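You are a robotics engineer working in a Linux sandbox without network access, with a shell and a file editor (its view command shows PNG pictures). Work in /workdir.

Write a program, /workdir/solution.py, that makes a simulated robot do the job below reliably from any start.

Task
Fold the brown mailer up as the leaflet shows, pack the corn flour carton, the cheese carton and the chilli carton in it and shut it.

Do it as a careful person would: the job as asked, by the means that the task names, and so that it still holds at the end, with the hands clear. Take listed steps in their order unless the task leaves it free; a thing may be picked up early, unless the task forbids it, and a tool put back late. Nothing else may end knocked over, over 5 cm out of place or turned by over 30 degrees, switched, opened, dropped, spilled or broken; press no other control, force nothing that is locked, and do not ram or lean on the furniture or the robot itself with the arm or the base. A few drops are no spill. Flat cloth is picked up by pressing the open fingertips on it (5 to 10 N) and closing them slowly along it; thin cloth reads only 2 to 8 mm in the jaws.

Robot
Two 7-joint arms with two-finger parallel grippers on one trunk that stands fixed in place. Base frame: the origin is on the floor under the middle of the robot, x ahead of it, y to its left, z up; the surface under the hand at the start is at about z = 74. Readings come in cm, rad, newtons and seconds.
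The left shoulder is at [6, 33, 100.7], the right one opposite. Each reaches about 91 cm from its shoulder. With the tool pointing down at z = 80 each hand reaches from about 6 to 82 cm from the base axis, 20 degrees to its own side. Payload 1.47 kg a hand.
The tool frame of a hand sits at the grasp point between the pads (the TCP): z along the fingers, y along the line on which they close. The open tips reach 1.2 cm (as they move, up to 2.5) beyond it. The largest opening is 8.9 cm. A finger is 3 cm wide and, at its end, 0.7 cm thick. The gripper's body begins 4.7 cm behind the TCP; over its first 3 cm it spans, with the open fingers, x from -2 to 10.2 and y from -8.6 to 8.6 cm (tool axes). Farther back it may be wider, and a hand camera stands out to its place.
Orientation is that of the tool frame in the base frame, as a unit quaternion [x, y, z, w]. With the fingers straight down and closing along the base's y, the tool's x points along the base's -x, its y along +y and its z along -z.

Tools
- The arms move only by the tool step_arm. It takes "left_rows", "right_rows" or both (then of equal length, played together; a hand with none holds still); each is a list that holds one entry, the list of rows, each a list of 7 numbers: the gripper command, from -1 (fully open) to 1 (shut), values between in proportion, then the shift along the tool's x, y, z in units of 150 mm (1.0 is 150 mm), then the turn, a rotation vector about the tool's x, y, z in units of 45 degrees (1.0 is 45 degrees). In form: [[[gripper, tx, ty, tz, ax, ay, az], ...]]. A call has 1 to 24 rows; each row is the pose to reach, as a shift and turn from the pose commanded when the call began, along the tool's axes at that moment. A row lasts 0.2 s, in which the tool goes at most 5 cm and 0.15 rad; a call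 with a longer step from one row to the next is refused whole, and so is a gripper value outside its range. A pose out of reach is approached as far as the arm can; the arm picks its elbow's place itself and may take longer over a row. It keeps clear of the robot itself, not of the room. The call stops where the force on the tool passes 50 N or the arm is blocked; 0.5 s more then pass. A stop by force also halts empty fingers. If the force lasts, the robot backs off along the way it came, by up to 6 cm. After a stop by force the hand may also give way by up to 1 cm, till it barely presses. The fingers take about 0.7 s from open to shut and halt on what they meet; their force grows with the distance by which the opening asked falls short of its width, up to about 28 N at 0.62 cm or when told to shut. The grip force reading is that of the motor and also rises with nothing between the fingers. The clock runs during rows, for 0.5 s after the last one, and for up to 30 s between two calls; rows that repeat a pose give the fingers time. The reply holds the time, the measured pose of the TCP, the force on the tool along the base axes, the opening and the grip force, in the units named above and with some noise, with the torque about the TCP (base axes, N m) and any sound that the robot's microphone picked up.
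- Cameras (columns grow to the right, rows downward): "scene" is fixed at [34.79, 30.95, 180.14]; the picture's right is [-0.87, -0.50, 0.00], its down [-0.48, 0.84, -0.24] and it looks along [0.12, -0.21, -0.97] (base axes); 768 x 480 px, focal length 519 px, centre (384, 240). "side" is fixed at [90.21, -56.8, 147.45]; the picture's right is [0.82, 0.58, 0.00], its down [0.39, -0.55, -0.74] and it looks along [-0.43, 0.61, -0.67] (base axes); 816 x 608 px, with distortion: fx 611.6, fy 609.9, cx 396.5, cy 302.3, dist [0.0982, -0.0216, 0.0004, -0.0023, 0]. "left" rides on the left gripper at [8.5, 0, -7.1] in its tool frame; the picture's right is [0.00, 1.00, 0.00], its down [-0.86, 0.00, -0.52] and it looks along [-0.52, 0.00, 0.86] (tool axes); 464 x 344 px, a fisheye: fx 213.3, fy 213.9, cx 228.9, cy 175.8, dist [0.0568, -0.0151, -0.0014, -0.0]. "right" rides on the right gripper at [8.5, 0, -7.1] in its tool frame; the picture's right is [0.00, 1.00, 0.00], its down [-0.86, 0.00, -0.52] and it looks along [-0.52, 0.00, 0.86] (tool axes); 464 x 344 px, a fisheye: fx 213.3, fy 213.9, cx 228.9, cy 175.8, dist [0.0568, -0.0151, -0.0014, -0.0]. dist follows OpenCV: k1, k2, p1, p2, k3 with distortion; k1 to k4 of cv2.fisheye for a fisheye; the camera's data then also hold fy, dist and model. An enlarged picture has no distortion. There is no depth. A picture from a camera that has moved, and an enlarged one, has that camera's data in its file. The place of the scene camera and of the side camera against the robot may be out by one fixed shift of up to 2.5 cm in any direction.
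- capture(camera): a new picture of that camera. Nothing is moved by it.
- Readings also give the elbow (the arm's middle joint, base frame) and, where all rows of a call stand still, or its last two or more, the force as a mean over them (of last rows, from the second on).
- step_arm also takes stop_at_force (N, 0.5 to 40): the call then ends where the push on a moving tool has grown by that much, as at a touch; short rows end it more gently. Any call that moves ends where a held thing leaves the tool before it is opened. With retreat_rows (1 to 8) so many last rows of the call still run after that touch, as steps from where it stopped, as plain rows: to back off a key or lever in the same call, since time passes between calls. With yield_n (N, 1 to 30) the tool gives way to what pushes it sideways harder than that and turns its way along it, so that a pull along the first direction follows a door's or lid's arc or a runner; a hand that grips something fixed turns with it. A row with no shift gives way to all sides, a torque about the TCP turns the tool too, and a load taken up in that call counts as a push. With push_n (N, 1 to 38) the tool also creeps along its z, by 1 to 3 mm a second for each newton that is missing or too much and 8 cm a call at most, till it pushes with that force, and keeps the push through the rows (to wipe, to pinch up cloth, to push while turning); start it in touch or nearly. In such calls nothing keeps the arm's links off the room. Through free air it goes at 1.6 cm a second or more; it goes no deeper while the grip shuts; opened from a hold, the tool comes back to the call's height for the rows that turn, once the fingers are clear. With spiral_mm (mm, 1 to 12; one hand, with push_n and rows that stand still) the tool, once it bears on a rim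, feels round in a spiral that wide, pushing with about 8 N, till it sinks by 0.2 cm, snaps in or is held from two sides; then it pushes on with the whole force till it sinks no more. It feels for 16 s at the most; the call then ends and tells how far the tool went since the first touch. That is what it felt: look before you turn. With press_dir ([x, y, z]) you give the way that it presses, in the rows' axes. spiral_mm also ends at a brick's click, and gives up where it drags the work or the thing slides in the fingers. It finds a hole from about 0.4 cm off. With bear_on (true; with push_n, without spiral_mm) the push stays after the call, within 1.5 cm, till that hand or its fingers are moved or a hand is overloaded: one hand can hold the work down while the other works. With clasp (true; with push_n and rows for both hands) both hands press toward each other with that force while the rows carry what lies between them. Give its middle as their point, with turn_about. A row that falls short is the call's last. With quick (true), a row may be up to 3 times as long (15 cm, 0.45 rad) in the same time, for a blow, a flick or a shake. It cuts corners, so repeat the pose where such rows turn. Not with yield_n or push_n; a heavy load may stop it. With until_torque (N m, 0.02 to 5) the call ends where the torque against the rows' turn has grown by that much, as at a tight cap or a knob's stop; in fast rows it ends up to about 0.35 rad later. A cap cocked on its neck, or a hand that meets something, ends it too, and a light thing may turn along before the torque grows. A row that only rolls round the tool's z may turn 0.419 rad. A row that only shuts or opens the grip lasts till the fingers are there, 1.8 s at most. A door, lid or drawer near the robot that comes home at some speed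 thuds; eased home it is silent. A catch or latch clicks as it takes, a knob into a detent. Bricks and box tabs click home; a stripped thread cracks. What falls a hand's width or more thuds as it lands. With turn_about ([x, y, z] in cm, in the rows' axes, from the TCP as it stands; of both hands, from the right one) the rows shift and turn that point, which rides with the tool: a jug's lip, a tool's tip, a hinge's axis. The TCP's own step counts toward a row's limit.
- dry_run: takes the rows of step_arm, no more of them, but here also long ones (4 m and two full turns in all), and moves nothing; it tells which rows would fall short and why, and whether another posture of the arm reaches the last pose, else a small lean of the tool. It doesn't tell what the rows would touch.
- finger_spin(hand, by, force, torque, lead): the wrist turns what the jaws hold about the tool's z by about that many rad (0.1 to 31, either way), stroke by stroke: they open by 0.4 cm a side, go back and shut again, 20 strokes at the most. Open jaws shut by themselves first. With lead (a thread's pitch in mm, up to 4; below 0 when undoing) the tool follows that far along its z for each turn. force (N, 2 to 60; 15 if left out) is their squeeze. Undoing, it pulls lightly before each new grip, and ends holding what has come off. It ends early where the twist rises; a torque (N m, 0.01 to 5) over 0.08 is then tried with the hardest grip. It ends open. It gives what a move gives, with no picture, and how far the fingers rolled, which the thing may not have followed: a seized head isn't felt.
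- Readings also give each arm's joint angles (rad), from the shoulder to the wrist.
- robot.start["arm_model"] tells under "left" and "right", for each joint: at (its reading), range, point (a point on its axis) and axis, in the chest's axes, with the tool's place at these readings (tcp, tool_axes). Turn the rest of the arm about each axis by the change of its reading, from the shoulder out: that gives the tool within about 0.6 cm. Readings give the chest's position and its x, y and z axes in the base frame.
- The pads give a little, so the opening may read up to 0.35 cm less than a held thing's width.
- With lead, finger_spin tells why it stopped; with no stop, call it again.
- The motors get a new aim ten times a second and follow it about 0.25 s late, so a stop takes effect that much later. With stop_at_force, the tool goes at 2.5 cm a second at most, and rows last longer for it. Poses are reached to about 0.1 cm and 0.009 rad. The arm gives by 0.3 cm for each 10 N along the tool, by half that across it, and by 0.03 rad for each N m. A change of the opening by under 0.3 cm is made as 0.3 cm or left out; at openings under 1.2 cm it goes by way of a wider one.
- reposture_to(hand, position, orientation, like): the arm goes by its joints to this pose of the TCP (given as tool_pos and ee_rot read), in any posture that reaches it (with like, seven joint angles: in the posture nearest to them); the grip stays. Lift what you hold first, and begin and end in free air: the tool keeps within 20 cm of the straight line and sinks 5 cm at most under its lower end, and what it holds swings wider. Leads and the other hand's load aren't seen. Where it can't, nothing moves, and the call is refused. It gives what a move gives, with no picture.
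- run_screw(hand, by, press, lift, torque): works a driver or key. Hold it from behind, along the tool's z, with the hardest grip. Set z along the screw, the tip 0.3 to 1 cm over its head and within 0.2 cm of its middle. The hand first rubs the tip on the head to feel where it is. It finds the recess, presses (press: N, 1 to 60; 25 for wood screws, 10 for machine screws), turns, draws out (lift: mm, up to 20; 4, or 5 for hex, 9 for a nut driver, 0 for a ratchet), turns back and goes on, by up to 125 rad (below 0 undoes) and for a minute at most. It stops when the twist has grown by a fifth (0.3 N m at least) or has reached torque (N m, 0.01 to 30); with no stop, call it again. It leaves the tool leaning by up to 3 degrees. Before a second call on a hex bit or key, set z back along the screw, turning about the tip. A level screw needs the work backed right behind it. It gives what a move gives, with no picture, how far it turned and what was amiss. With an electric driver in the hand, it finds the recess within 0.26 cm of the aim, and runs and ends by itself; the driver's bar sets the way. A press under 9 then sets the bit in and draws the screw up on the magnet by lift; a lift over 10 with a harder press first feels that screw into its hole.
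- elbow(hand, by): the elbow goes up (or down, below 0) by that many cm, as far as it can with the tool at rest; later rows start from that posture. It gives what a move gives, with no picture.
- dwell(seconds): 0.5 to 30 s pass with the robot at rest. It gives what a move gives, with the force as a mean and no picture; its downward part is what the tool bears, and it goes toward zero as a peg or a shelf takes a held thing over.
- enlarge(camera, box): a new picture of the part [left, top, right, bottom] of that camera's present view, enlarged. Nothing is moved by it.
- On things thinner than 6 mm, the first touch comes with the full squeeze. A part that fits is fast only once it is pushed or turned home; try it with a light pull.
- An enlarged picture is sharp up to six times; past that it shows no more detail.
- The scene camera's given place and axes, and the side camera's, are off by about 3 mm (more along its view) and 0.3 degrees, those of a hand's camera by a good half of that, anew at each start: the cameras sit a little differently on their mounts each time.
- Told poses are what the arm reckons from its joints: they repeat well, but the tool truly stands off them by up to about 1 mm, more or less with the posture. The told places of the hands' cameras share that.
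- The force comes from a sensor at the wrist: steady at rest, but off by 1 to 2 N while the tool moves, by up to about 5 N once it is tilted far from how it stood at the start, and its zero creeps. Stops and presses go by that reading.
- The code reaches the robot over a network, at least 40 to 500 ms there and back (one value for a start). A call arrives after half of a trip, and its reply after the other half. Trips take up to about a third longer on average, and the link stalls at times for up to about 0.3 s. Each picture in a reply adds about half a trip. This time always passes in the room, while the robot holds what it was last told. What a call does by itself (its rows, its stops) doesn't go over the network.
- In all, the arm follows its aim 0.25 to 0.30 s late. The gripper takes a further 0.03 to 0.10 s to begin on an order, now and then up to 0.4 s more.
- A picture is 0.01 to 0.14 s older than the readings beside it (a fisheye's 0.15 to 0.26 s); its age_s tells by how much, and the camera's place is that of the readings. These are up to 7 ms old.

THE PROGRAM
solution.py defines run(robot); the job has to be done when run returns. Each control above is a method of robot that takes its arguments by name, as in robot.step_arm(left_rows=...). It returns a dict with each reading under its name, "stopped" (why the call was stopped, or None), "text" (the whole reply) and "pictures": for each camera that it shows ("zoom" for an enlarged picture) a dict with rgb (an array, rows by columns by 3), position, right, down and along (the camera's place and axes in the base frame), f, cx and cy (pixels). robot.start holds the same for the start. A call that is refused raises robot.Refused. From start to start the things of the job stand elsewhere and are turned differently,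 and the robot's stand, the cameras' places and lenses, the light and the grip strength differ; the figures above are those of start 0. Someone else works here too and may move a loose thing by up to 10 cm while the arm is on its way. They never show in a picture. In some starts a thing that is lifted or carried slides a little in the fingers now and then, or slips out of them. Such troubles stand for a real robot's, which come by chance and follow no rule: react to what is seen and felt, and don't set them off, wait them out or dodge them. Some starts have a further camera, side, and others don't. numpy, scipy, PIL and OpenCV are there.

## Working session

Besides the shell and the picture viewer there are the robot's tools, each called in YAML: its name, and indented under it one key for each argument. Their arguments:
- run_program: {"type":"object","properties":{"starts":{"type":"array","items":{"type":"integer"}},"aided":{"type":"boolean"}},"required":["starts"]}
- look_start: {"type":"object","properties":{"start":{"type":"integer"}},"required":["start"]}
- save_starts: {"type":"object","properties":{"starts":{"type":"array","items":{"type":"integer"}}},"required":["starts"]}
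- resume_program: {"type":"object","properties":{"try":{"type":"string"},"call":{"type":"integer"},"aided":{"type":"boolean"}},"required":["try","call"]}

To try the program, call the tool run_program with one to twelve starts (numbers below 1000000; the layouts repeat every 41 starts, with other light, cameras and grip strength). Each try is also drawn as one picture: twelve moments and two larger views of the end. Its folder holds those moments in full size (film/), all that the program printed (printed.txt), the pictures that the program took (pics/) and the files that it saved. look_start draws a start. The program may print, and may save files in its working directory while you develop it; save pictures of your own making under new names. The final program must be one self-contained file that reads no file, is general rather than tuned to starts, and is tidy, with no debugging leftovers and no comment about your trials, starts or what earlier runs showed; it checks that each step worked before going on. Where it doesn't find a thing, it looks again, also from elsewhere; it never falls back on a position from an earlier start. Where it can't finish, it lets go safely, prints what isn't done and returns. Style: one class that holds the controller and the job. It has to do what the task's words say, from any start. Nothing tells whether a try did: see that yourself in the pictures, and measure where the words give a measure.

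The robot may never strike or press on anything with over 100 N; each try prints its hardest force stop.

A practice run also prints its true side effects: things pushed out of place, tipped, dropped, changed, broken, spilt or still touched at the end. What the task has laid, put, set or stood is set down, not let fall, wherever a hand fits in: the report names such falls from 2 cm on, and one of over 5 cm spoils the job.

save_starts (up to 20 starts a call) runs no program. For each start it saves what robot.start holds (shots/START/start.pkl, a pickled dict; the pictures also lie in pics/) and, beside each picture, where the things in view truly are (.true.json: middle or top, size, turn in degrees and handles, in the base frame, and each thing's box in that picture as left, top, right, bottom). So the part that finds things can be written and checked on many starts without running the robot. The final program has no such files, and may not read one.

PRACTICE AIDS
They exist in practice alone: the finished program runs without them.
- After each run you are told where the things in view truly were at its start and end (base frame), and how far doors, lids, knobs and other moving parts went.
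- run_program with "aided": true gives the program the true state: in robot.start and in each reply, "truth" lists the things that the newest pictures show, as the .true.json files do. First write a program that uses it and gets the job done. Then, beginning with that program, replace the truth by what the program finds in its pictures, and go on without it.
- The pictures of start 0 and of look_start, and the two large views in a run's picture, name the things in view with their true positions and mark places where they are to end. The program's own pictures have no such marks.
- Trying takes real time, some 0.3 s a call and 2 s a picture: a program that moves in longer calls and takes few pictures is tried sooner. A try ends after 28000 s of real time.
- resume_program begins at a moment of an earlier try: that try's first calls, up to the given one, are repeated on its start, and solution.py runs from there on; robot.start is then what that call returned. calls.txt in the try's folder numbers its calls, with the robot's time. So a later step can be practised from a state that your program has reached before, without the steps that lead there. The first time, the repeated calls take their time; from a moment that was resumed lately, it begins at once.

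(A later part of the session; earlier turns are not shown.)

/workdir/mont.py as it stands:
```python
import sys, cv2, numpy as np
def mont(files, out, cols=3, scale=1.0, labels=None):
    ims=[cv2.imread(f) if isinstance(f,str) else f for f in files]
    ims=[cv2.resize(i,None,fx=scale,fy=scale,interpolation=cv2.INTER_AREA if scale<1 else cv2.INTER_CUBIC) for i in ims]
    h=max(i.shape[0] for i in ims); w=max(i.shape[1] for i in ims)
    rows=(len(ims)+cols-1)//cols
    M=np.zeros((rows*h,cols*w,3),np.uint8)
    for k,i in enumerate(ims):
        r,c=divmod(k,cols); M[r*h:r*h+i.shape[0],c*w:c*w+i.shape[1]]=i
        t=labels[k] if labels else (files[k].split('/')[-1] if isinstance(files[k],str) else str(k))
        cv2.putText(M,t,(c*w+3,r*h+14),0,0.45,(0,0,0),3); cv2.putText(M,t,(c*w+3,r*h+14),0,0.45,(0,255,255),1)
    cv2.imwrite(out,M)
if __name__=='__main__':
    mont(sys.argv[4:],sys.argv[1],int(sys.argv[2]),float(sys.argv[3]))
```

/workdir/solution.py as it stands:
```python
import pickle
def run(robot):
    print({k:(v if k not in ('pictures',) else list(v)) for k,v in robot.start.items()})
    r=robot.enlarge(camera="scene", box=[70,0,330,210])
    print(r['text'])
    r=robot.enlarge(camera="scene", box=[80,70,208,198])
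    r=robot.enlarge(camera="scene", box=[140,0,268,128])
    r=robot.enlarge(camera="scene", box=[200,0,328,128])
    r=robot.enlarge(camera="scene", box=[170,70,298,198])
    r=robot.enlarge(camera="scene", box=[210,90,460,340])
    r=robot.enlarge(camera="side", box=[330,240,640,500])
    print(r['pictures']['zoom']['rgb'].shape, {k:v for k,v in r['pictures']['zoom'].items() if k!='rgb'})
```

View /workdir/v/a.png

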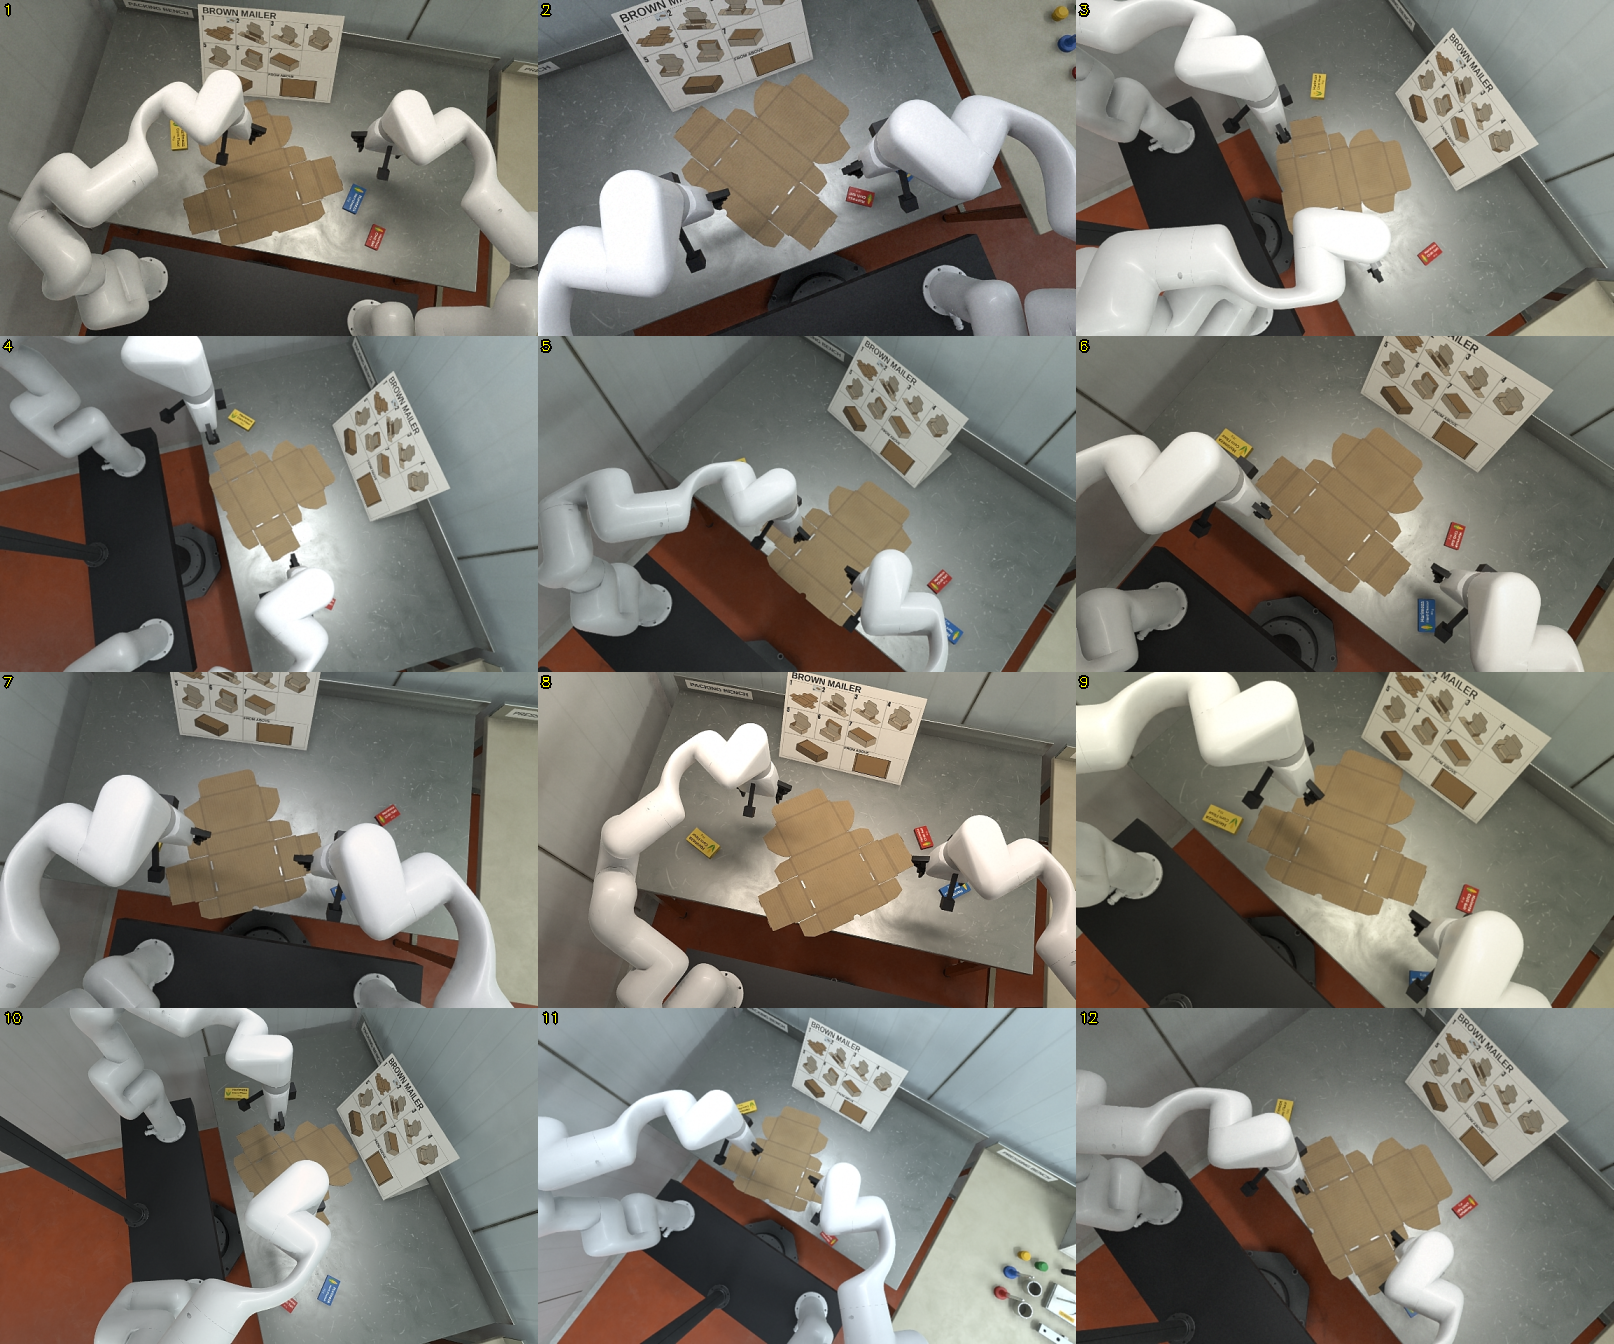

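View /workdir/v/b.png

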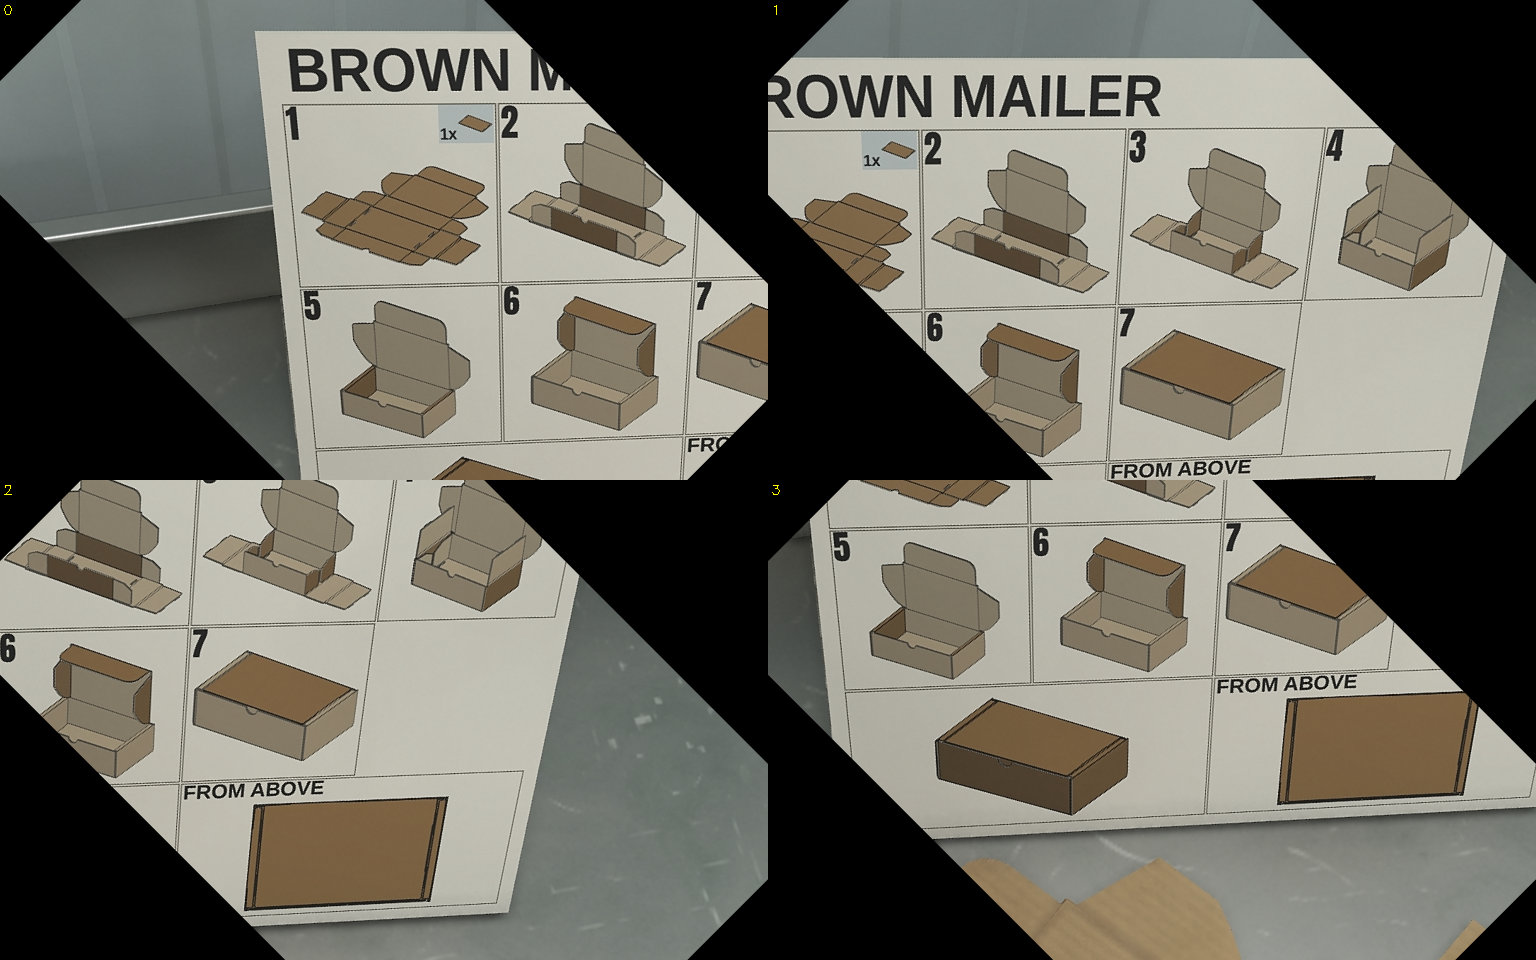

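```bash
cd /workdir; python3 - <<'E'
import json,glob,pickle,numpy as np,collections
D=collections.defaultdict(lambda: collections.defaultdict(list))
for i in range(20):
    T={}
    for f in glob.glob(f'/workdir/shots/{i}/pics/*.true.json'):
        for t in json.load(open(f))['things']: T[t['name']]=t
    m=T['brown mailer']; c=np.array(m['centre'])
    # refine yaw with far points
    a=np.radians(m['yaw'])
    for n in ('brown mailer tuck flap','brown mailer lid'):
        if n in T:
            d=np.array(T[n]['centre'])-c; a=np.arctan2(d[1],d[0])-np.pi/2; break
    R=np.array([[np.cos(a),-np.sin(a),0],[np.sin(a),np.cos(a),0],[0,0,1]])
    for n,t in T.items():
        if 'pivot' in t:
            D[n]['c'].append(R.T@(np.array(t['centre'])-c)); D[n]['p'].append(R.T@(np.array(t['pivot'])-c)); D[n]['a'].append(R.T@np.array(t['axis'])); D[n]['so']=t['shut_open']
            if 'handles' in t: D[n]['h'].append(R.T@(np.array(t['handles'][0])-c))
np.set_printoptions(precision=2,suppress=True)
for n,d in sorted(D.items()):
    print(n[13:].ljust(18),len(d['c']),'c',np.mean(d['c'],0),'p',np.mean(d['p'],0),'a',np.mean(d['a'],0),'h',np.mean(d['h'],0) if d['h'] else None,d['so'])
E
cat > cam.py <<'E'
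import numpy as np, cv2, json
def load(f):
    c=json.load(open(f.replace('.png','.json'))); c['rgb']=cv2.imread(f)[:,:,::-1].copy(); return c
def project(c,P):
    P=np.asarray(P,float); d=P-np.asarray(c['position'])
    x=d@np.asarray(c['right']); y=d@np.asarray(c['down']); z=d@np.asarray(c['along'])
    k=c.get('dist'); fy=c.get('fy',c['f'])
    if c.get('model')=='fisheye':
        r=np.hypot(x,y)+1e-9; t=np.arctan2(r,z); t2=t*t
        s=t*(1+t2*(k[0]+t2*(k[1]+t2*(k[2]+t2*k[3]))))/r; u=x*s; v=y*s
    else:
        u=x/z; v=y/z
        if k is not None:
            r2=u*u+v*v; s=1+r2*(k[0]+r2*(k[1]+r2*k[4]))
            u,v=u*s+2*k[2]*u*v+k[3]*(r2+2*u*u), v*s+k[2]*(r2+2*v*v)+2*k[3]*u*v
    return np.stack([c['f']*u+c['cx'],fy*v+c['cy']],-1)
def ortho(c,x0,x1,y0,y1,z,ppc):
    # rows: x decreasing, cols: y decreasing
    xs=x1-(np.arange(int((x1-x0)*ppc))+.5)/ppc; ys=y1-(np.arange(int((y1-y0)*ppc))+.5)/ppc
    X,Y=np.meshgrid(xs,ys,indexing='ij'); uv=project(c,np.stack([X,Y,np.full_like(X,z)],-1)).astype(np.float32)
    return cv2.remap(c['rgb'],uv[...,0],uv[...,1],cv2.INTER_LINEAR)
E
python3 - <<'E'
import sys; sys.path.insert(0,'/workdir')
from cam import *; from mont import mont
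ims=[]
for i in range(20):
    c=load(f'/workdir/shots/{i}/pics/000_scene.png'); o=ortho(c,0,120,-75,75,74,2.6)[:,:,::-1].copy()
    for x in (20,40,60,80,100): cv2.line(o,(0,int((120-x)*2.6)),(390,int((120-x)*2.6)),(0,255,0),1) if x in (40,80) else None
    cv2.line(o,(195,0),(195,312),(0,255,0),1)
    ims.append(o)
mont(ims,'/workdir/v/a.png',5,1.0)
E
```

```text
back wall          14 c [-0.01  9.65  0.  ] p [0.01 6.4  0.  ] a [1. 0. 0.] h None [90.0, 0.0]
front wall         15 c [ 0.02 -9.63  0.  ] p [ 0.02 -6.4   0.  ] a [-1. -0.  0.] h None [90.0, 0.0]
left back ear      14 c [-13.37   9.49   0.  ] p [-10.49   9.7    0.  ] a [-0.  1.  0.] h [-15.7   9.1   0. ] [90.0, 0.0]
left front ear     13 c [-13.34  -9.56   0.  ] p [-10.46  -9.76   0.  ] a [-0.  1.  0.] h [-15.66  -9.19   0.  ] [90.0, 0.0]
left inner wall    14 c [-21.22  -0.06   0.  ] p [-18.01  -0.04   0.  ] a [-0.  1.  0.] h [-23.64  -0.07   0.  ] [90.0, 0.0]
left lid wing      9 c [-12.14  19.23   0.  ] p [-9.68 18.98  0.  ] a [-0.  1.  0.] h [-14.52  20.58   0.  ] [90.0, 0.0]
left outer wall    18 c [-14.1   -0.04   0.  ] p [-10.83  -0.02   0.  ] a [-0.  1.  0.] h None [90.0, 0.0]
left wall top      15 c [-17.69  -0.03   0.  ] p [-17.33  -0.04   0.  ] a [-0.  1.  0.] h None [90.0, 0.0]
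lid                10 c [ 0.02 19.14  0.  ] p [ 0.01 12.92  0.  ] a [1. 0. 0.] h None [90.0, 0.0]
right back ear     12 c [13.36  9.55  0.  ] p [10.48  9.75  0.  ] a [ 0. -1.  0.] h [15.67  9.16  0.  ] [90.0, 0.0]
right front ear    19 c [13.38 -9.51  0.  ] p [10.51 -9.71  0.  ] a [ 0. -1.  0.] h [15.71 -9.09  0.  ] [90.0, 0.0]
right inner wall   19 c [21.22  0.04  0.  ] p [18.01  0.03  0.  ] a [ 0. -1.  0.] h [23.64  0.04  0.  ] [90.0, 0.0]
right lid wing     7 c [12.14 19.28  0.  ] p [ 9.68 18.98  0.  ] a [ 0. -1.  0.] h [14.5  20.62  0.  ] [90.0, 0.0]
right outer wall   18 c [14.11  0.01  0.  ] p [10.82  0.01  0.  ] a [ 0. -1.  0.] h None [90.0, 0.0]
right wall top     18 c [17.68  0.03  0.  ] p [17.33  0.03  0.  ] a [ 0. -1.  0.] h None [90.0, 0.0]
tuck flap          4 c [ 0.   28.28  0.  ] p [ 0.03 25.35  0.  ] a [1. 0. 0.] h [ 0.02 30.37  0.  ] [90.0, 0.0]
```

View /workdir/v/a.png

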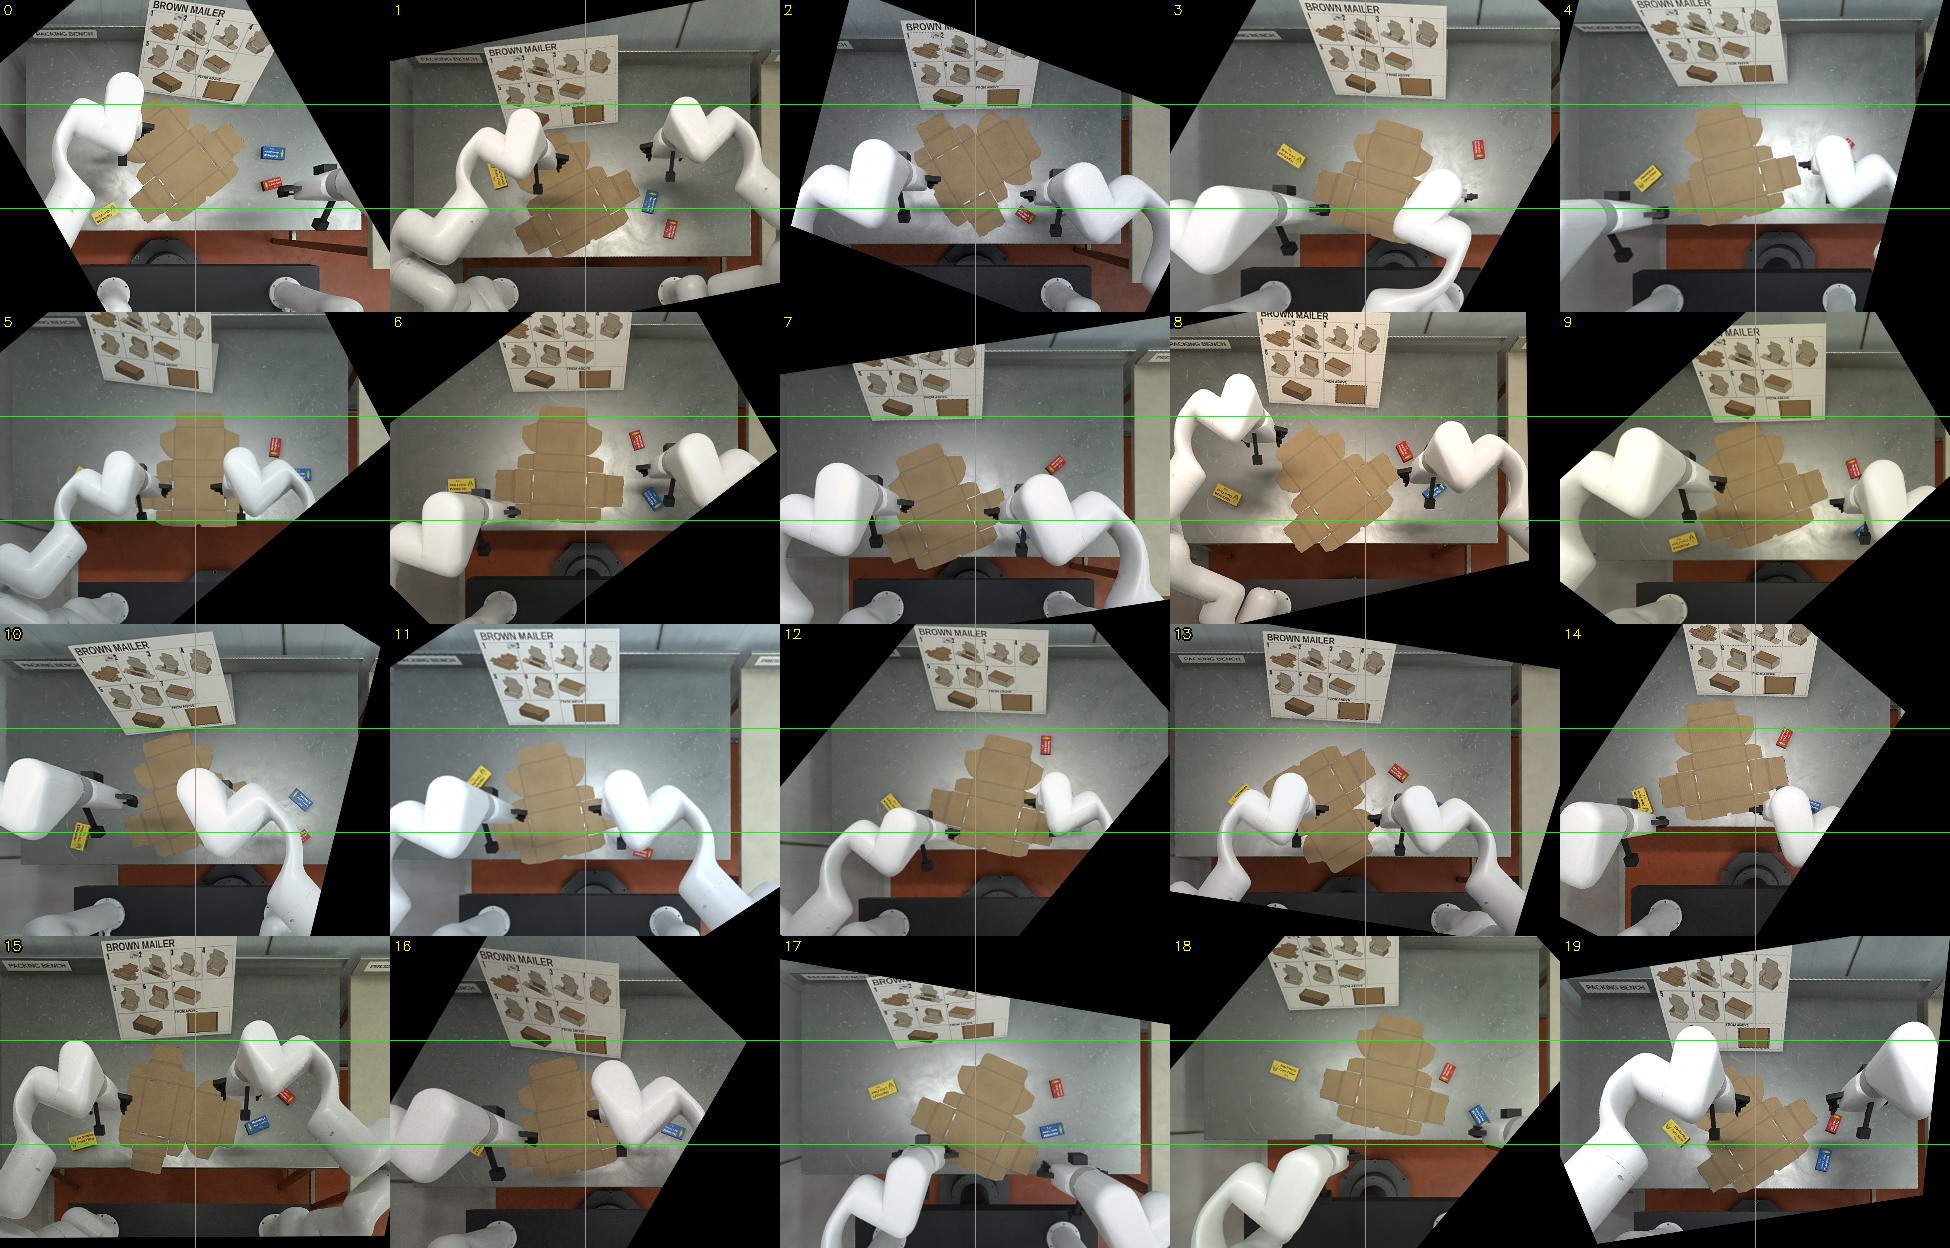

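```bash
cd /workdir; cat > lib.py <<'E'
import numpy as np, cv2, math, time, pickle
from scipy.spatial.transform import Rotation as Rot
np.set_printoptions(precision=2, suppress=True, linewidth=200)
V = lambda *a: np.array(a, float)
def unit(v):
    v = np.asarray(v, float); return v / np.linalg.norm(v)
def rot(axis, deg):
    return Rot.from_rotvec(unit(axis) * math.radians(deg)).as_matrix()
X, Y, Z = np.eye(3)
def frame(z, x):
    z = unit(z); x = unit(np.asarray(x, float) - z * (z @ np.asarray(x, float)))
    return np.column_stack([x, np.cross(z, x), z])
TIP = 2.5
class Dev:
    def __init__(s, robot):
        s.robot = robot; s.r = robot.start; s.T = {}
        s.p, s.R, s.g = {}, {}, {}
        for h in ('left', 'right'):
            s.sync(h); w = s.r[h + '_width']; s.g[h] = 1.0 if w < 0.6 else s.grip(w)
        s.note(s.r); s.n = 0
    def grip(s, w): return float(np.clip(1 - 2 * w / 8.9, -1, 1))
    def sync(s, h):
        s.p[h] = np.array(s.r[h + '_tool_pos'], float); s.R[h] = Rot.from_quat(s.r[h + '_ee_rot']).as_matrix()
    def note(s, r):
        s.fresh = set()
        for t in r.get('truth') or []:
            s.T[t['name'].replace('brown mailer ', '')] = t; s.fresh.add(t['name'].replace('brown mailer ', ''))
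        if 'left_tool_pos' in r: s.r = r
    def box(s):
        m = s.T['brown mailer']; s.o = V(m['centre'][0], m['centre'][1], 74.0); s.B = rot(Z, m['yaw'])
    def W(s, p): return s.o + s.B @ np.asarray(p, float)
    def L(s, p): return s.B.T @ (np.asarray(p, float) - s.o)
    def angles(s):
        ab = lambda n: ''.join(w[0] for w in n.split()).upper()
        m = s.T['brown mailer']
        return f"M{m['centre']} y{m['yaw']} t{m['tilt']} " + ' '.join(f"{ab(n)}={t['now']:.0f}" for n, t in sorted(s.T.items()) if 'now' in t and n in s.fresh and abs(t['now'])>0.4)
    def look(s, *cams):
        fr = set()
        for c in cams or ('scene',):
            s.note(s.robot.capture(camera=c)); fr |= s.fresh
        s.fresh = fr; print('   look', s.angles())
    def tip(s, h):
        R = Rot.from_quat(s.r[h + '_ee_rot']).as_matrix()
        return np.array(s.r[h + '_tool_pos']) + R[:, 2] * TIP
    def play(s, ways, speed=20.0, turn=0.13, hold=0, tag='', **opt):
        """ways: hand -> list of (tip position, R, grip); lists of equal length."""
        n = len(next(iter(ways.values()))); seq = {h: [] for h in ways}
        cur = {h: (s.p[h] + s.R[h][:, 2] * TIP, s.R[h], s.g[h]) for h in ways}
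        for k in range(n):
            m = 1; nxt = {}
            for h in ways:
                p, R, g = ways[h][k]; p0, R0, g0 = cur[h]
                nxt[h] = (p0 if p is None else np.asarray(p, float), R0 if R is None else R, g0 if g is None else g)
                a = Rot.from_matrix(R0.T @ nxt[h][1]).magnitude()
                m = max(m, math.ceil(np.linalg.norm(nxt[h][0] - p0) / min(speed * .2, 4.4) - 1e-6), math.ceil(a / turn - 1e-6))
            for h in ways:
                p0, R0, g0 = cur[h]; p, R, g = nxt[h]; w = Rot.from_matrix(R0.T @ R).as_rotvec()
                for i in range(1, m + 1):
                    Ri = R0 @ Rot.from_rotvec(w * i / m).as_matrix()
                    seq[h].append((p0 + (p - p0) * i / m - Ri[:, 2] * TIP, Ri, g0 + (g - g0) * i / m))
            cur = nxt
        for h in ways: seq[h] += [seq[h][-1]] * hold
        N = len(seq[h])
        for a in range(0, N, 24):
            kw = {}
            for h in ways:
                kw[h + '_rows'] = [[[float(g), *map(float, s.R[h].T @ (p - s.p[h]) / 15), *map(float, Rot.from_matrix(s.R[h].T @ R).as_rotvec() / (math.pi / 4))] for p, R, g in seq[h][a:a + 24]]]
            r = s.robot.step_arm(**kw, **opt); s.note(r); s.n += 1
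            for h in ways:
                s.p[h], s.R[h], s.g[h] = seq[h][a:a + 24][-1]
                if r['stopped'] or 'push_n' in opt or 'yield_n' in opt: s.sync(h)
                elif np.linalg.norm(s.p[h] - r[h + '_tool_pos']) > 1.0:
                    print('  !! short', h, s.p[h], r[h + '_tool_pos']); s.sync(h)
            if r['stopped']: break
        extra = [l for l in r['text'].split('\n') if not l.startswith(('left_', 'right_', 'chest', 'time_s'))]
        if tag or r['stopped'] or extra:
            print(f"{tag} t={r['time_s']}", *[f"{h[0]}:{s.L(s.tip(h))} F{s.B.T @ r[h + '_force']} w{r[h + '_width']}" for h in ('left', 'right')], r['stopped'] or '', extra or '', s.angles() if s.fresh else '')
        return r
    def go(s, h, *ways, **kw):
        """ways in the mailer's frame."""
        return s.play({h: s.conv(ways)}, **kw)
    def conv(s, ways):
        out = []
        for w in ways:
            w = tuple(w) + (None,) * (3 - len(w))
            out.append((None if w[0] is None else s.W(w[0]), None if w[1] is None else s.B @ w[1], w[2]))
        return out
    def both(s, l, r, **kw):
        return s.play({'left': s.conv(l), 'right': s.conv(r)}, **kw)
    def zoom(s, cam, P, half):
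        c = s.robot.start['pictures'].get(cam) or s.robot.capture(camera=cam)['pictures'][cam]
        d = np.asarray(P) - c['position']; z = d @ c['along']; u = c['cx'] + c['f'] * (d @ c['right']) / z; v = c['cy'] + c['f'] * (d @ c['down']) / z
        k = half * c['f'] / z; H, W_ = c['rgb'].shape[:2]
        r = s.robot.enlarge(camera=cam, box=[int(max(0, u - k * W_ / H)), int(max(0, v - k)), int(min(W_, u + k * W_ / H)), int(min(H, v + k))]); s.note(r); return r
E
cat > mk.sh <<'E'
#!/bin/bash
cd /workdir; cat lib.py "$@" > solution.py; python3 -c "import ast;ast.parse(open('solution.py').read())"
E
chmod +x mk.sh
cat > e1.py <<'E'
def run(robot):
    s = Dev(robot); s.box()
    D = frame(-Z, -Y)
    r = s.go('left', ((-25, 0, 25), D, 1), tag='a')
    print(r.keys(), list(r.get('pictures') or []))
    # gripper portraits
    for cam in ('side',):
        c = robot.start['pictures'][cam]; a = np.array(c['along']); a[2] = 0; a = unit(a)
        P = s.W((5, 0, 12))
        for g in (-1, 1):
          for xd in (a, np.cross(Z, a)):
            xd = xd if xd[0] < 0 else -xd
            s.play({'right': [(P, frame(-Z, xd), g)]}, hold=4, tag='pose')
            print(s.r['right_tool_pos'], s.r['right_ee_rot'])
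            s.zoom(cam, P + Z * 9, 13)
    s.go('right', ((0, 0, 3), D, 1), tag='above')
    s.go('right', ((0, 0, -1),), speed=1.5, stop_at_force=3, tag='touch base')
    print(s.r['text'])
    s.go('right', ((0, 0, 3),), ((16, 15, 3),))
    s.go('right', ((16, 10, 3),))
    s.go('right', ((21, 10, 2),))
    s.go('right', ((21, 10, -1),), speed=1.5, stop_at_force=3, tag='touch table')
    s.zoom('side', s.tip('right') + Z, 4)
    s.go('right', ((21, 10, 2),None,-1),hold=4)
    s.go('right', ((21, 10, -3),), speed=1.5, stop_at_force=3, tag='touch table open')
    s.go('right', ((21, 10, 5),))
E
./mk.sh e1.py
```

```text
(no output)
```

run_program:
  starts: [5]
  aided: true

```text
start 5: the program ran to its end; ended at 40 s after 19 calls; force stops 0; side effects: none; picture: runs/003_start5/film.png
truly, at the start (base frame, cm): brown mailer middle [50.5, -0.4, 74.1], turned -91.0 degrees; corn flour carton middle [55.0, 45.3, 75.0], turned 151.0 degrees; brown mailer inside top [50.9, -0.4, 74.3], turned -91.0 degrees; cheese carton middle [57.3, -39.1, 74.9], turned 90.0 degrees; chilli carton middle [67.8, -29.7, 74.9], turned -7.0 degrees; brown mailer left front ear middle [41.1, 13.1, 74.1], turned to -0.0 degrees (shut 90.0, open 0.0); brown mailer left outer wall middle [50.6, 13.7, 74.1], turned to 0.0 degrees (shut 90.0, open 0.0); brown mailer left wall top middle [50.7, 17.3, 74.1], turned to 0.0 degrees (shut 90.0, open 0.0); brown mailer left inner wall middle [50.7, 20.8, 74.1], turned to 0.0 degrees (shut 90.0, open 0.0); brown mailer front wall middle [40.8, -0.3, 74.1], turned to 0.0 degrees (shut 90.0, open 0.0); brown mailer left back ear middle [60.1, 12.8, 74.1], turned to 0.0 degrees (shut 90.0, open 0.0); brown mailer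 back wall middle [60.1, -0.5, 74.1], turned to -0.0 degrees (shut 90.0, open 0.0); brown mailer right front ear middle [40.8, -13.7, 74.1], turned to -0.0 degrees (shut 90.0, open 0.0); brown mailer right wall top middle [50.3, -18.1, 74.1], turned to 0.0 degrees (shut 90.0, open 0.0); brown mailer right outer wall middle [50.3, -14.5, 74.1], turned to 0.0 degrees (shut 90.0, open 0.0); brown mailer right inner wall middle [50.2, -21.6, 74.1], turned to 0.0 degrees (shut 90.0, open 0.0)
truly, at the end (base frame, cm): brown mailer middle [50.5, -0.4, 74.2], turned -91.0 degrees; corn flour carton middle [55.0, 45.3, 75.0], turned 151.0 degrees; brown mailer inside top [50.9, -0.4, 74.3], turned -91.0 degrees; cheese carton middle [57.3, -39.1, 74.9], turned 90.0 degrees; chilli carton middle [67.8, -29.7, 74.9], turned -7.0 degrees; brown mailer right back ear middle [59.9, -13.9, 74.2], turned to -0.0 degrees (shut 90.0, open 0.0); brown mailer right inner wall middle [50.3, -21.6, 74.2], turned to -0.0 degrees (shut 90.0, open 0.0); brown mailer right wall top middle [50.3, -18.1, 74.2], turned to -0.0 degrees (shut 90.0, open 0.0); brown mailer right outer wall middle [50.3, -14.5, 74.2], turned to 0.0 degrees (shut 90.0, open 0.0); brown mailer right lid wing middle [69.6, -12.7, 74.2], turned to 0.0 degrees (shut 90.0, open 0.0); brown mailer right front ear middle [40.8, -13.7, 74.2], turned to 0.0 degrees (shut 90.0, open 0.0); brown mailer back wall middle [60.2, -0.5, 74.2], turned to -0.0 degrees (shut 90.0, open 0.0); brown mailer lid middle [69.6, -0.6, 74.2], turned to 0.0 degrees (shut 90.0, open 0.0); brown mailer left inner wall middle [50.7, 20.8, 74.2], turned to -0.0 degrees (shut 90.0, open 0.0); brown mailer left wall top middle [50.7, 17.3, 74.2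], turned to -0.0 degrees (shut 90.0, open 0.0); brown mailer tuck flap middle [78.8, -0.7, 74.2], turned to -0.0 degrees (shut 90.0, open 0.0)
truly, parts that move: brown mailer left front ear turns from 90 (shut) to 0 (open) degrees: -0 at the start, -0 to -0 on the way, 0 at the end; brown mailer left outer wall turns from 90 (shut) to 0 (open) degrees: 0 at the start, 0 to 0 on the way, 0 at the end; brown mailer left wall top turns from 90 (shut) to 0 (open) degrees: 0 at the start, 0 to 0 on the way, -0 at the end; brown mailer left inner wall turns from 90 (shut) to 0 (open) degrees: 0 at the start, 0 to 0 on the way, -0 at the end; brown mailer front wall turns from 90 (shut) to 0 (open) degrees: 0 at the start, 0 to 0 on the way, 0 at the end; brown mailer left back ear turns from 90 (shut) to 0 (open) degrees: 0 at the start, 0 to 0 on the way, 0 at the end; brown mailer back wall turns from 90 (shut) to 0 (open) degrees: -0 at the start, -0 to -0 on the way, -0 at the end; brown mailer right front ear turns from 90 (shut) to 0 (open) degrees: -0 at the start, -0 to -0 on the way, 0 at the end
8, 1.901, 0.274, 0.707, -2.677]
right_elbow: [19.31, -17.81, 122.59]
right joints allow a turn about the tool's z of: [6.283, -1.222]
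chest position: [0.0, 0.02, 100.7]
chest axes: [[1.0, 0.0, 0.0], [0.0, 1.0, 0.0], [0.0, 0.0, 1.0]]
stopped in row 11 (right hand): the force on the tool changed by as much as was asked; the commanded pose now lies on the row's line, as far along as the tool got
 t=26.3 l:[-24.97   0.    24.96] F[ 0.   0.  -0.2] w0.0 r:[15.84 14.96  2.98] F[-0.2 -0.1 -0.3] w0.0  ["right joints allow a turn about the tool's z of: [6.283, -0.698]"] M[50.5, -0.4, 74.2] y-91.0 t0 
 t=28.2 l:[-24.97  -0.    24.96] F[-0.1 -0.1 -0.3] w0.0 r:[15.86 10.07  3.01] F[-0.2 -0.  -0.1] w0.0  ["right joints allow a turn about the tool's z of: [6.283, -0.873]"] M[50.5, -0.4, 74.2] y-91.0 t0 
 t=30.1 l:[-24.97   0.01  24.96] F[-0.   0.1 -0.2] w0.0 r:[20.81  9.98  2.06] F[-0.1 -0.  -0.1] w0.0  ["right joints allow a turn about the tool's z of: [6.283, -0.698]"] M[50.5, -0.4, 74.2] y-91.0 t0 
touch table t=32.5 l:[-24.97  -0.    24.96] F[-0.2 -0.2 -0.2] w0.0 r:[20.8  10.01  0.04] F[ 0.3  -0.09  0.3 ] w0.0 stopped in row 9 (right hand): the force on the tool changed by as much as was asked; the commanded pose now lies on the row's line, as far along as the tool got ["right joints allow a turn about the tool's z of: [6.283, -0.698]", "stopped in row 9 (right hand): the force on the tool changed by as much as was asked; the commanded pose now lies on the row's line, as far along as the tool got"] M[50.5, -0.4, 74.2] y-91.0 t0 
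 t=35.3 l:[-24.96  -0.    24.96] F[-0.1 -0.   0. ] w0.0 r:[21.03 10.    1.96] F[-0.2 -0.2  0.1] w8.88  ["right joints allow a turn about the tool's z of: [6.283, -0.698]"] M[50.5, -0.4, 74.2] y-91.0 t0 
touch table open t=38.4 l:[-24.97  -0.    24.96] F[-0.1 -0.  -0.2] w0.0 r:[21.14 10.   -0.86] F[ 0.61 -0.39  0.4 ] w8.88 stopped in row 12 (right hand): the force on the tool changed by as much as was asked; the commanded pose now lies on the row's line, as far along as the tool got ["right joints allow a turn about the tool's z of: [6.283, -0.698]", "stopped in row 12 (right hand): the force on the tool changed by as much as was asked; the commanded pose now lies on the row's line, as far along as the tool got"] M[50.5, -0.4, 74.2] y-91.0 t0 
 t=39.5 l:[-24.97   0.    24.96] F[-0.   0.1 -0.2] w0.0 r:[20.96  9.94  4.91] F[ 0.2  0.1 -0.7] w8.88  ["right joints allow a turn about the tool's z of: [6.283, -0.698]"] M[50.5, -0.4, 74.2] y-91.0 t0
```

```bash
cd /workdir; head -c 3500 runs/003_start5/printed.txt; ls runs/003_start5/pics; python3 mont.py v/a.png 3 0.75 runs/003_start5/pics/*zoom.png
```

```text
a t=1.5 l:[-25.01   0.    24.97] F[ 0.3  -0.09 -0.3 ] w0.0 r:[17.05 -7.24 30.57] F[-0.   0.1  0.2] w8.88  ["left joints allow a turn about the tool's z of: [0.0, -5.934]"] M[50.5, -0.4, 74.1] y-91.0 t0 
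dict_keys(['stopped', 'text', 'time_s', 'left_tool_pos', 'left_ee_rot', 'left_force', 'left_torque', 'left_width', 'left_gripper_force', 'left_joint angles', 'left_elbow', 'right_tool_pos', 'right_ee_rot', 'right_force', 'right_torque', 'right_width', 'right_gripper_force', 'right_joint angles', 'right_elbow', "left joints allow a turn about the tool's z of", 'chest position', 'chest axes', 'truth', 'pictures']) []
pose t=5.1 l:[-24.98  -0.    24.96] F[0. 0. 0.] w0.0 r:[ 5.08  0.03 11.96] F[ 0.1 -0.1  0.4] w8.88  ["right joints allow a turn about the tool's z of: [5.236, -1.571]"] M[50.5, -0.4, 74.1] y-91.0 t0 
[50.45, -5.47, 88.46] [0.56, 0.828, -0.002, -0.001]
pose t=9.5 l:[-24.98  -0.    24.96] F[ 0.   0.  -0.1] w0.0 r:[ 5.06 -0.   11.99] F[-0.1 -0.1  0. ] w8.88  ["right joints allow a turn about the tool's z of: [6.283, 0.0]"] M[50.5, -0.4, 74.1] y-91.0 t0 
[50.41, -5.46, 88.49] [-0.188, 0.982, 0.001, 0.0]
pose t=14.0 l:[-24.97  -0.    24.96] F[ 0.1 -0.1 -0.3] w0.0 r:[ 5.02  0.03 11.97] F[-0.   0.1 -0.2] w0.0  ["right joints allow a turn about the tool's z of: [5.061, -1.571]"] M[50.5, -0.4, 74.1] y-91.0 t0 
[50.44, -5.42, 88.47] [0.56, 0.829, 0.001, 0.0]
pose t=18.4 l:[-24.97  -0.    24.96] F[ 0.  -0.1 -0.4] w0.0 r:[ 5.03  0.01 12.  ] F[0.  0.  0.1] w0.0  ["right joints allow a turn about the tool's z of: [6.283, 0.0]"] M[50.5, -0.4, 74.1] y-91.0 t0 
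[50.41, -5.43, 88.5] [-0.191, 0.982, -0.001, 0.002]
above t=20.3 l:[-24.97  -0.    24.96] F[-0.1 -0.  -0.2] w0.0 r:[0.04 0.03 3.  ] F[-0.3  -0.11  0.2 ] w0.0  ["right joints allow a turn about the tool's z of: [6.283, -1.222]"] M[50.5, -0.4, 74.1] y-91.0 t0 
touch base t=23.3 l:[-24.97  -0.    24.96] F[ 0.  -0.1 -0.1] w0.0 r:[0.1  0.04 0.32] F[ 0.2 -0.1  0.3] w0.0 stopped in row 11 (right hand): the force on the tool changed by as much as was asked; the commanded pose now lies on the row's line, as far along as the tool got ["right joints allow a turn about the tool's z of: [6.283, -1.222]", "stopped in row 11 (right hand): the force on the tool changed by as much as was asked; the commanded pose now lies on the row's line, as far along as the tool got"] M[50.5, -0.4, 74.1] y-91.0 t0 
time_s: 23.3
left_tool_pos: [50.93, 24.57, 101.46]
left_ee_rot: [0.007, 1.0, 0.0, 0.001]
left_force: [-0.1, 0.0, -0.1]
left_torque: [0.01, -0.02, 0.0]
left_width: 0.0
left_gripper_force: 22.1
left_joint angles: [0.56, -0.073, -0.363, 1.981, -0.028, 1.229, -2.948]
left_elbow: [9.3, 33.11, 130.32]
right_tool_pos: [50.53, -0.51, 76.82]
right_ee_rot: [0.01, 1.0, 0.001, 0.001]
right_force: [-0.1, -0.2, 0.3]
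right_torque: [0.02, -0.01, 0.01]
right_width: 0.0
right_gripper_force: 21.9
right_joint angles: [0.935, 0.574, -0.328, 1.901, 0.274, 0.707, -2.677]
right_elbow: [19.31, -17.81, 122.59]
right joints allow a turn about the tool's z of: [6.283, -1.222]
chest position: [0.0, 0.02, 100.7]
chest axes: [[1.0, 0.0, 0.0], [0.0, 1.0, 0.0], [0.0, 0.0, 1.0]]
stopped in row 11 (right hand): the force on the tool changed by as much as was asked; the commanded pose now lies on the row's line, as far along as the tool got
 t=26.3 l:[-24.97   0.    24.96] F[ 0.   0.  -0.2] w0.0 r:[15.84 14.96  2.98] F[-0.2 -0.1 -0.3] w0.0  ["right joints allow a turn about the tool's z of: [6.283, -0.698]"] M[50.5, -0.4, 74.2] y-91.0 t0 
 t000_left.json
000_left.png
000_right.json
000_right.png
000_scene.json
000_scene.png
000_side.json
000_side.png
004_zoom.json
004_zoom.png
006_zoom.json
006_zoom.png
009_zoom.json
009_zoom.png
011_zoom.json
011_zoom.png
021_zoom.json
021_zoom.png
```

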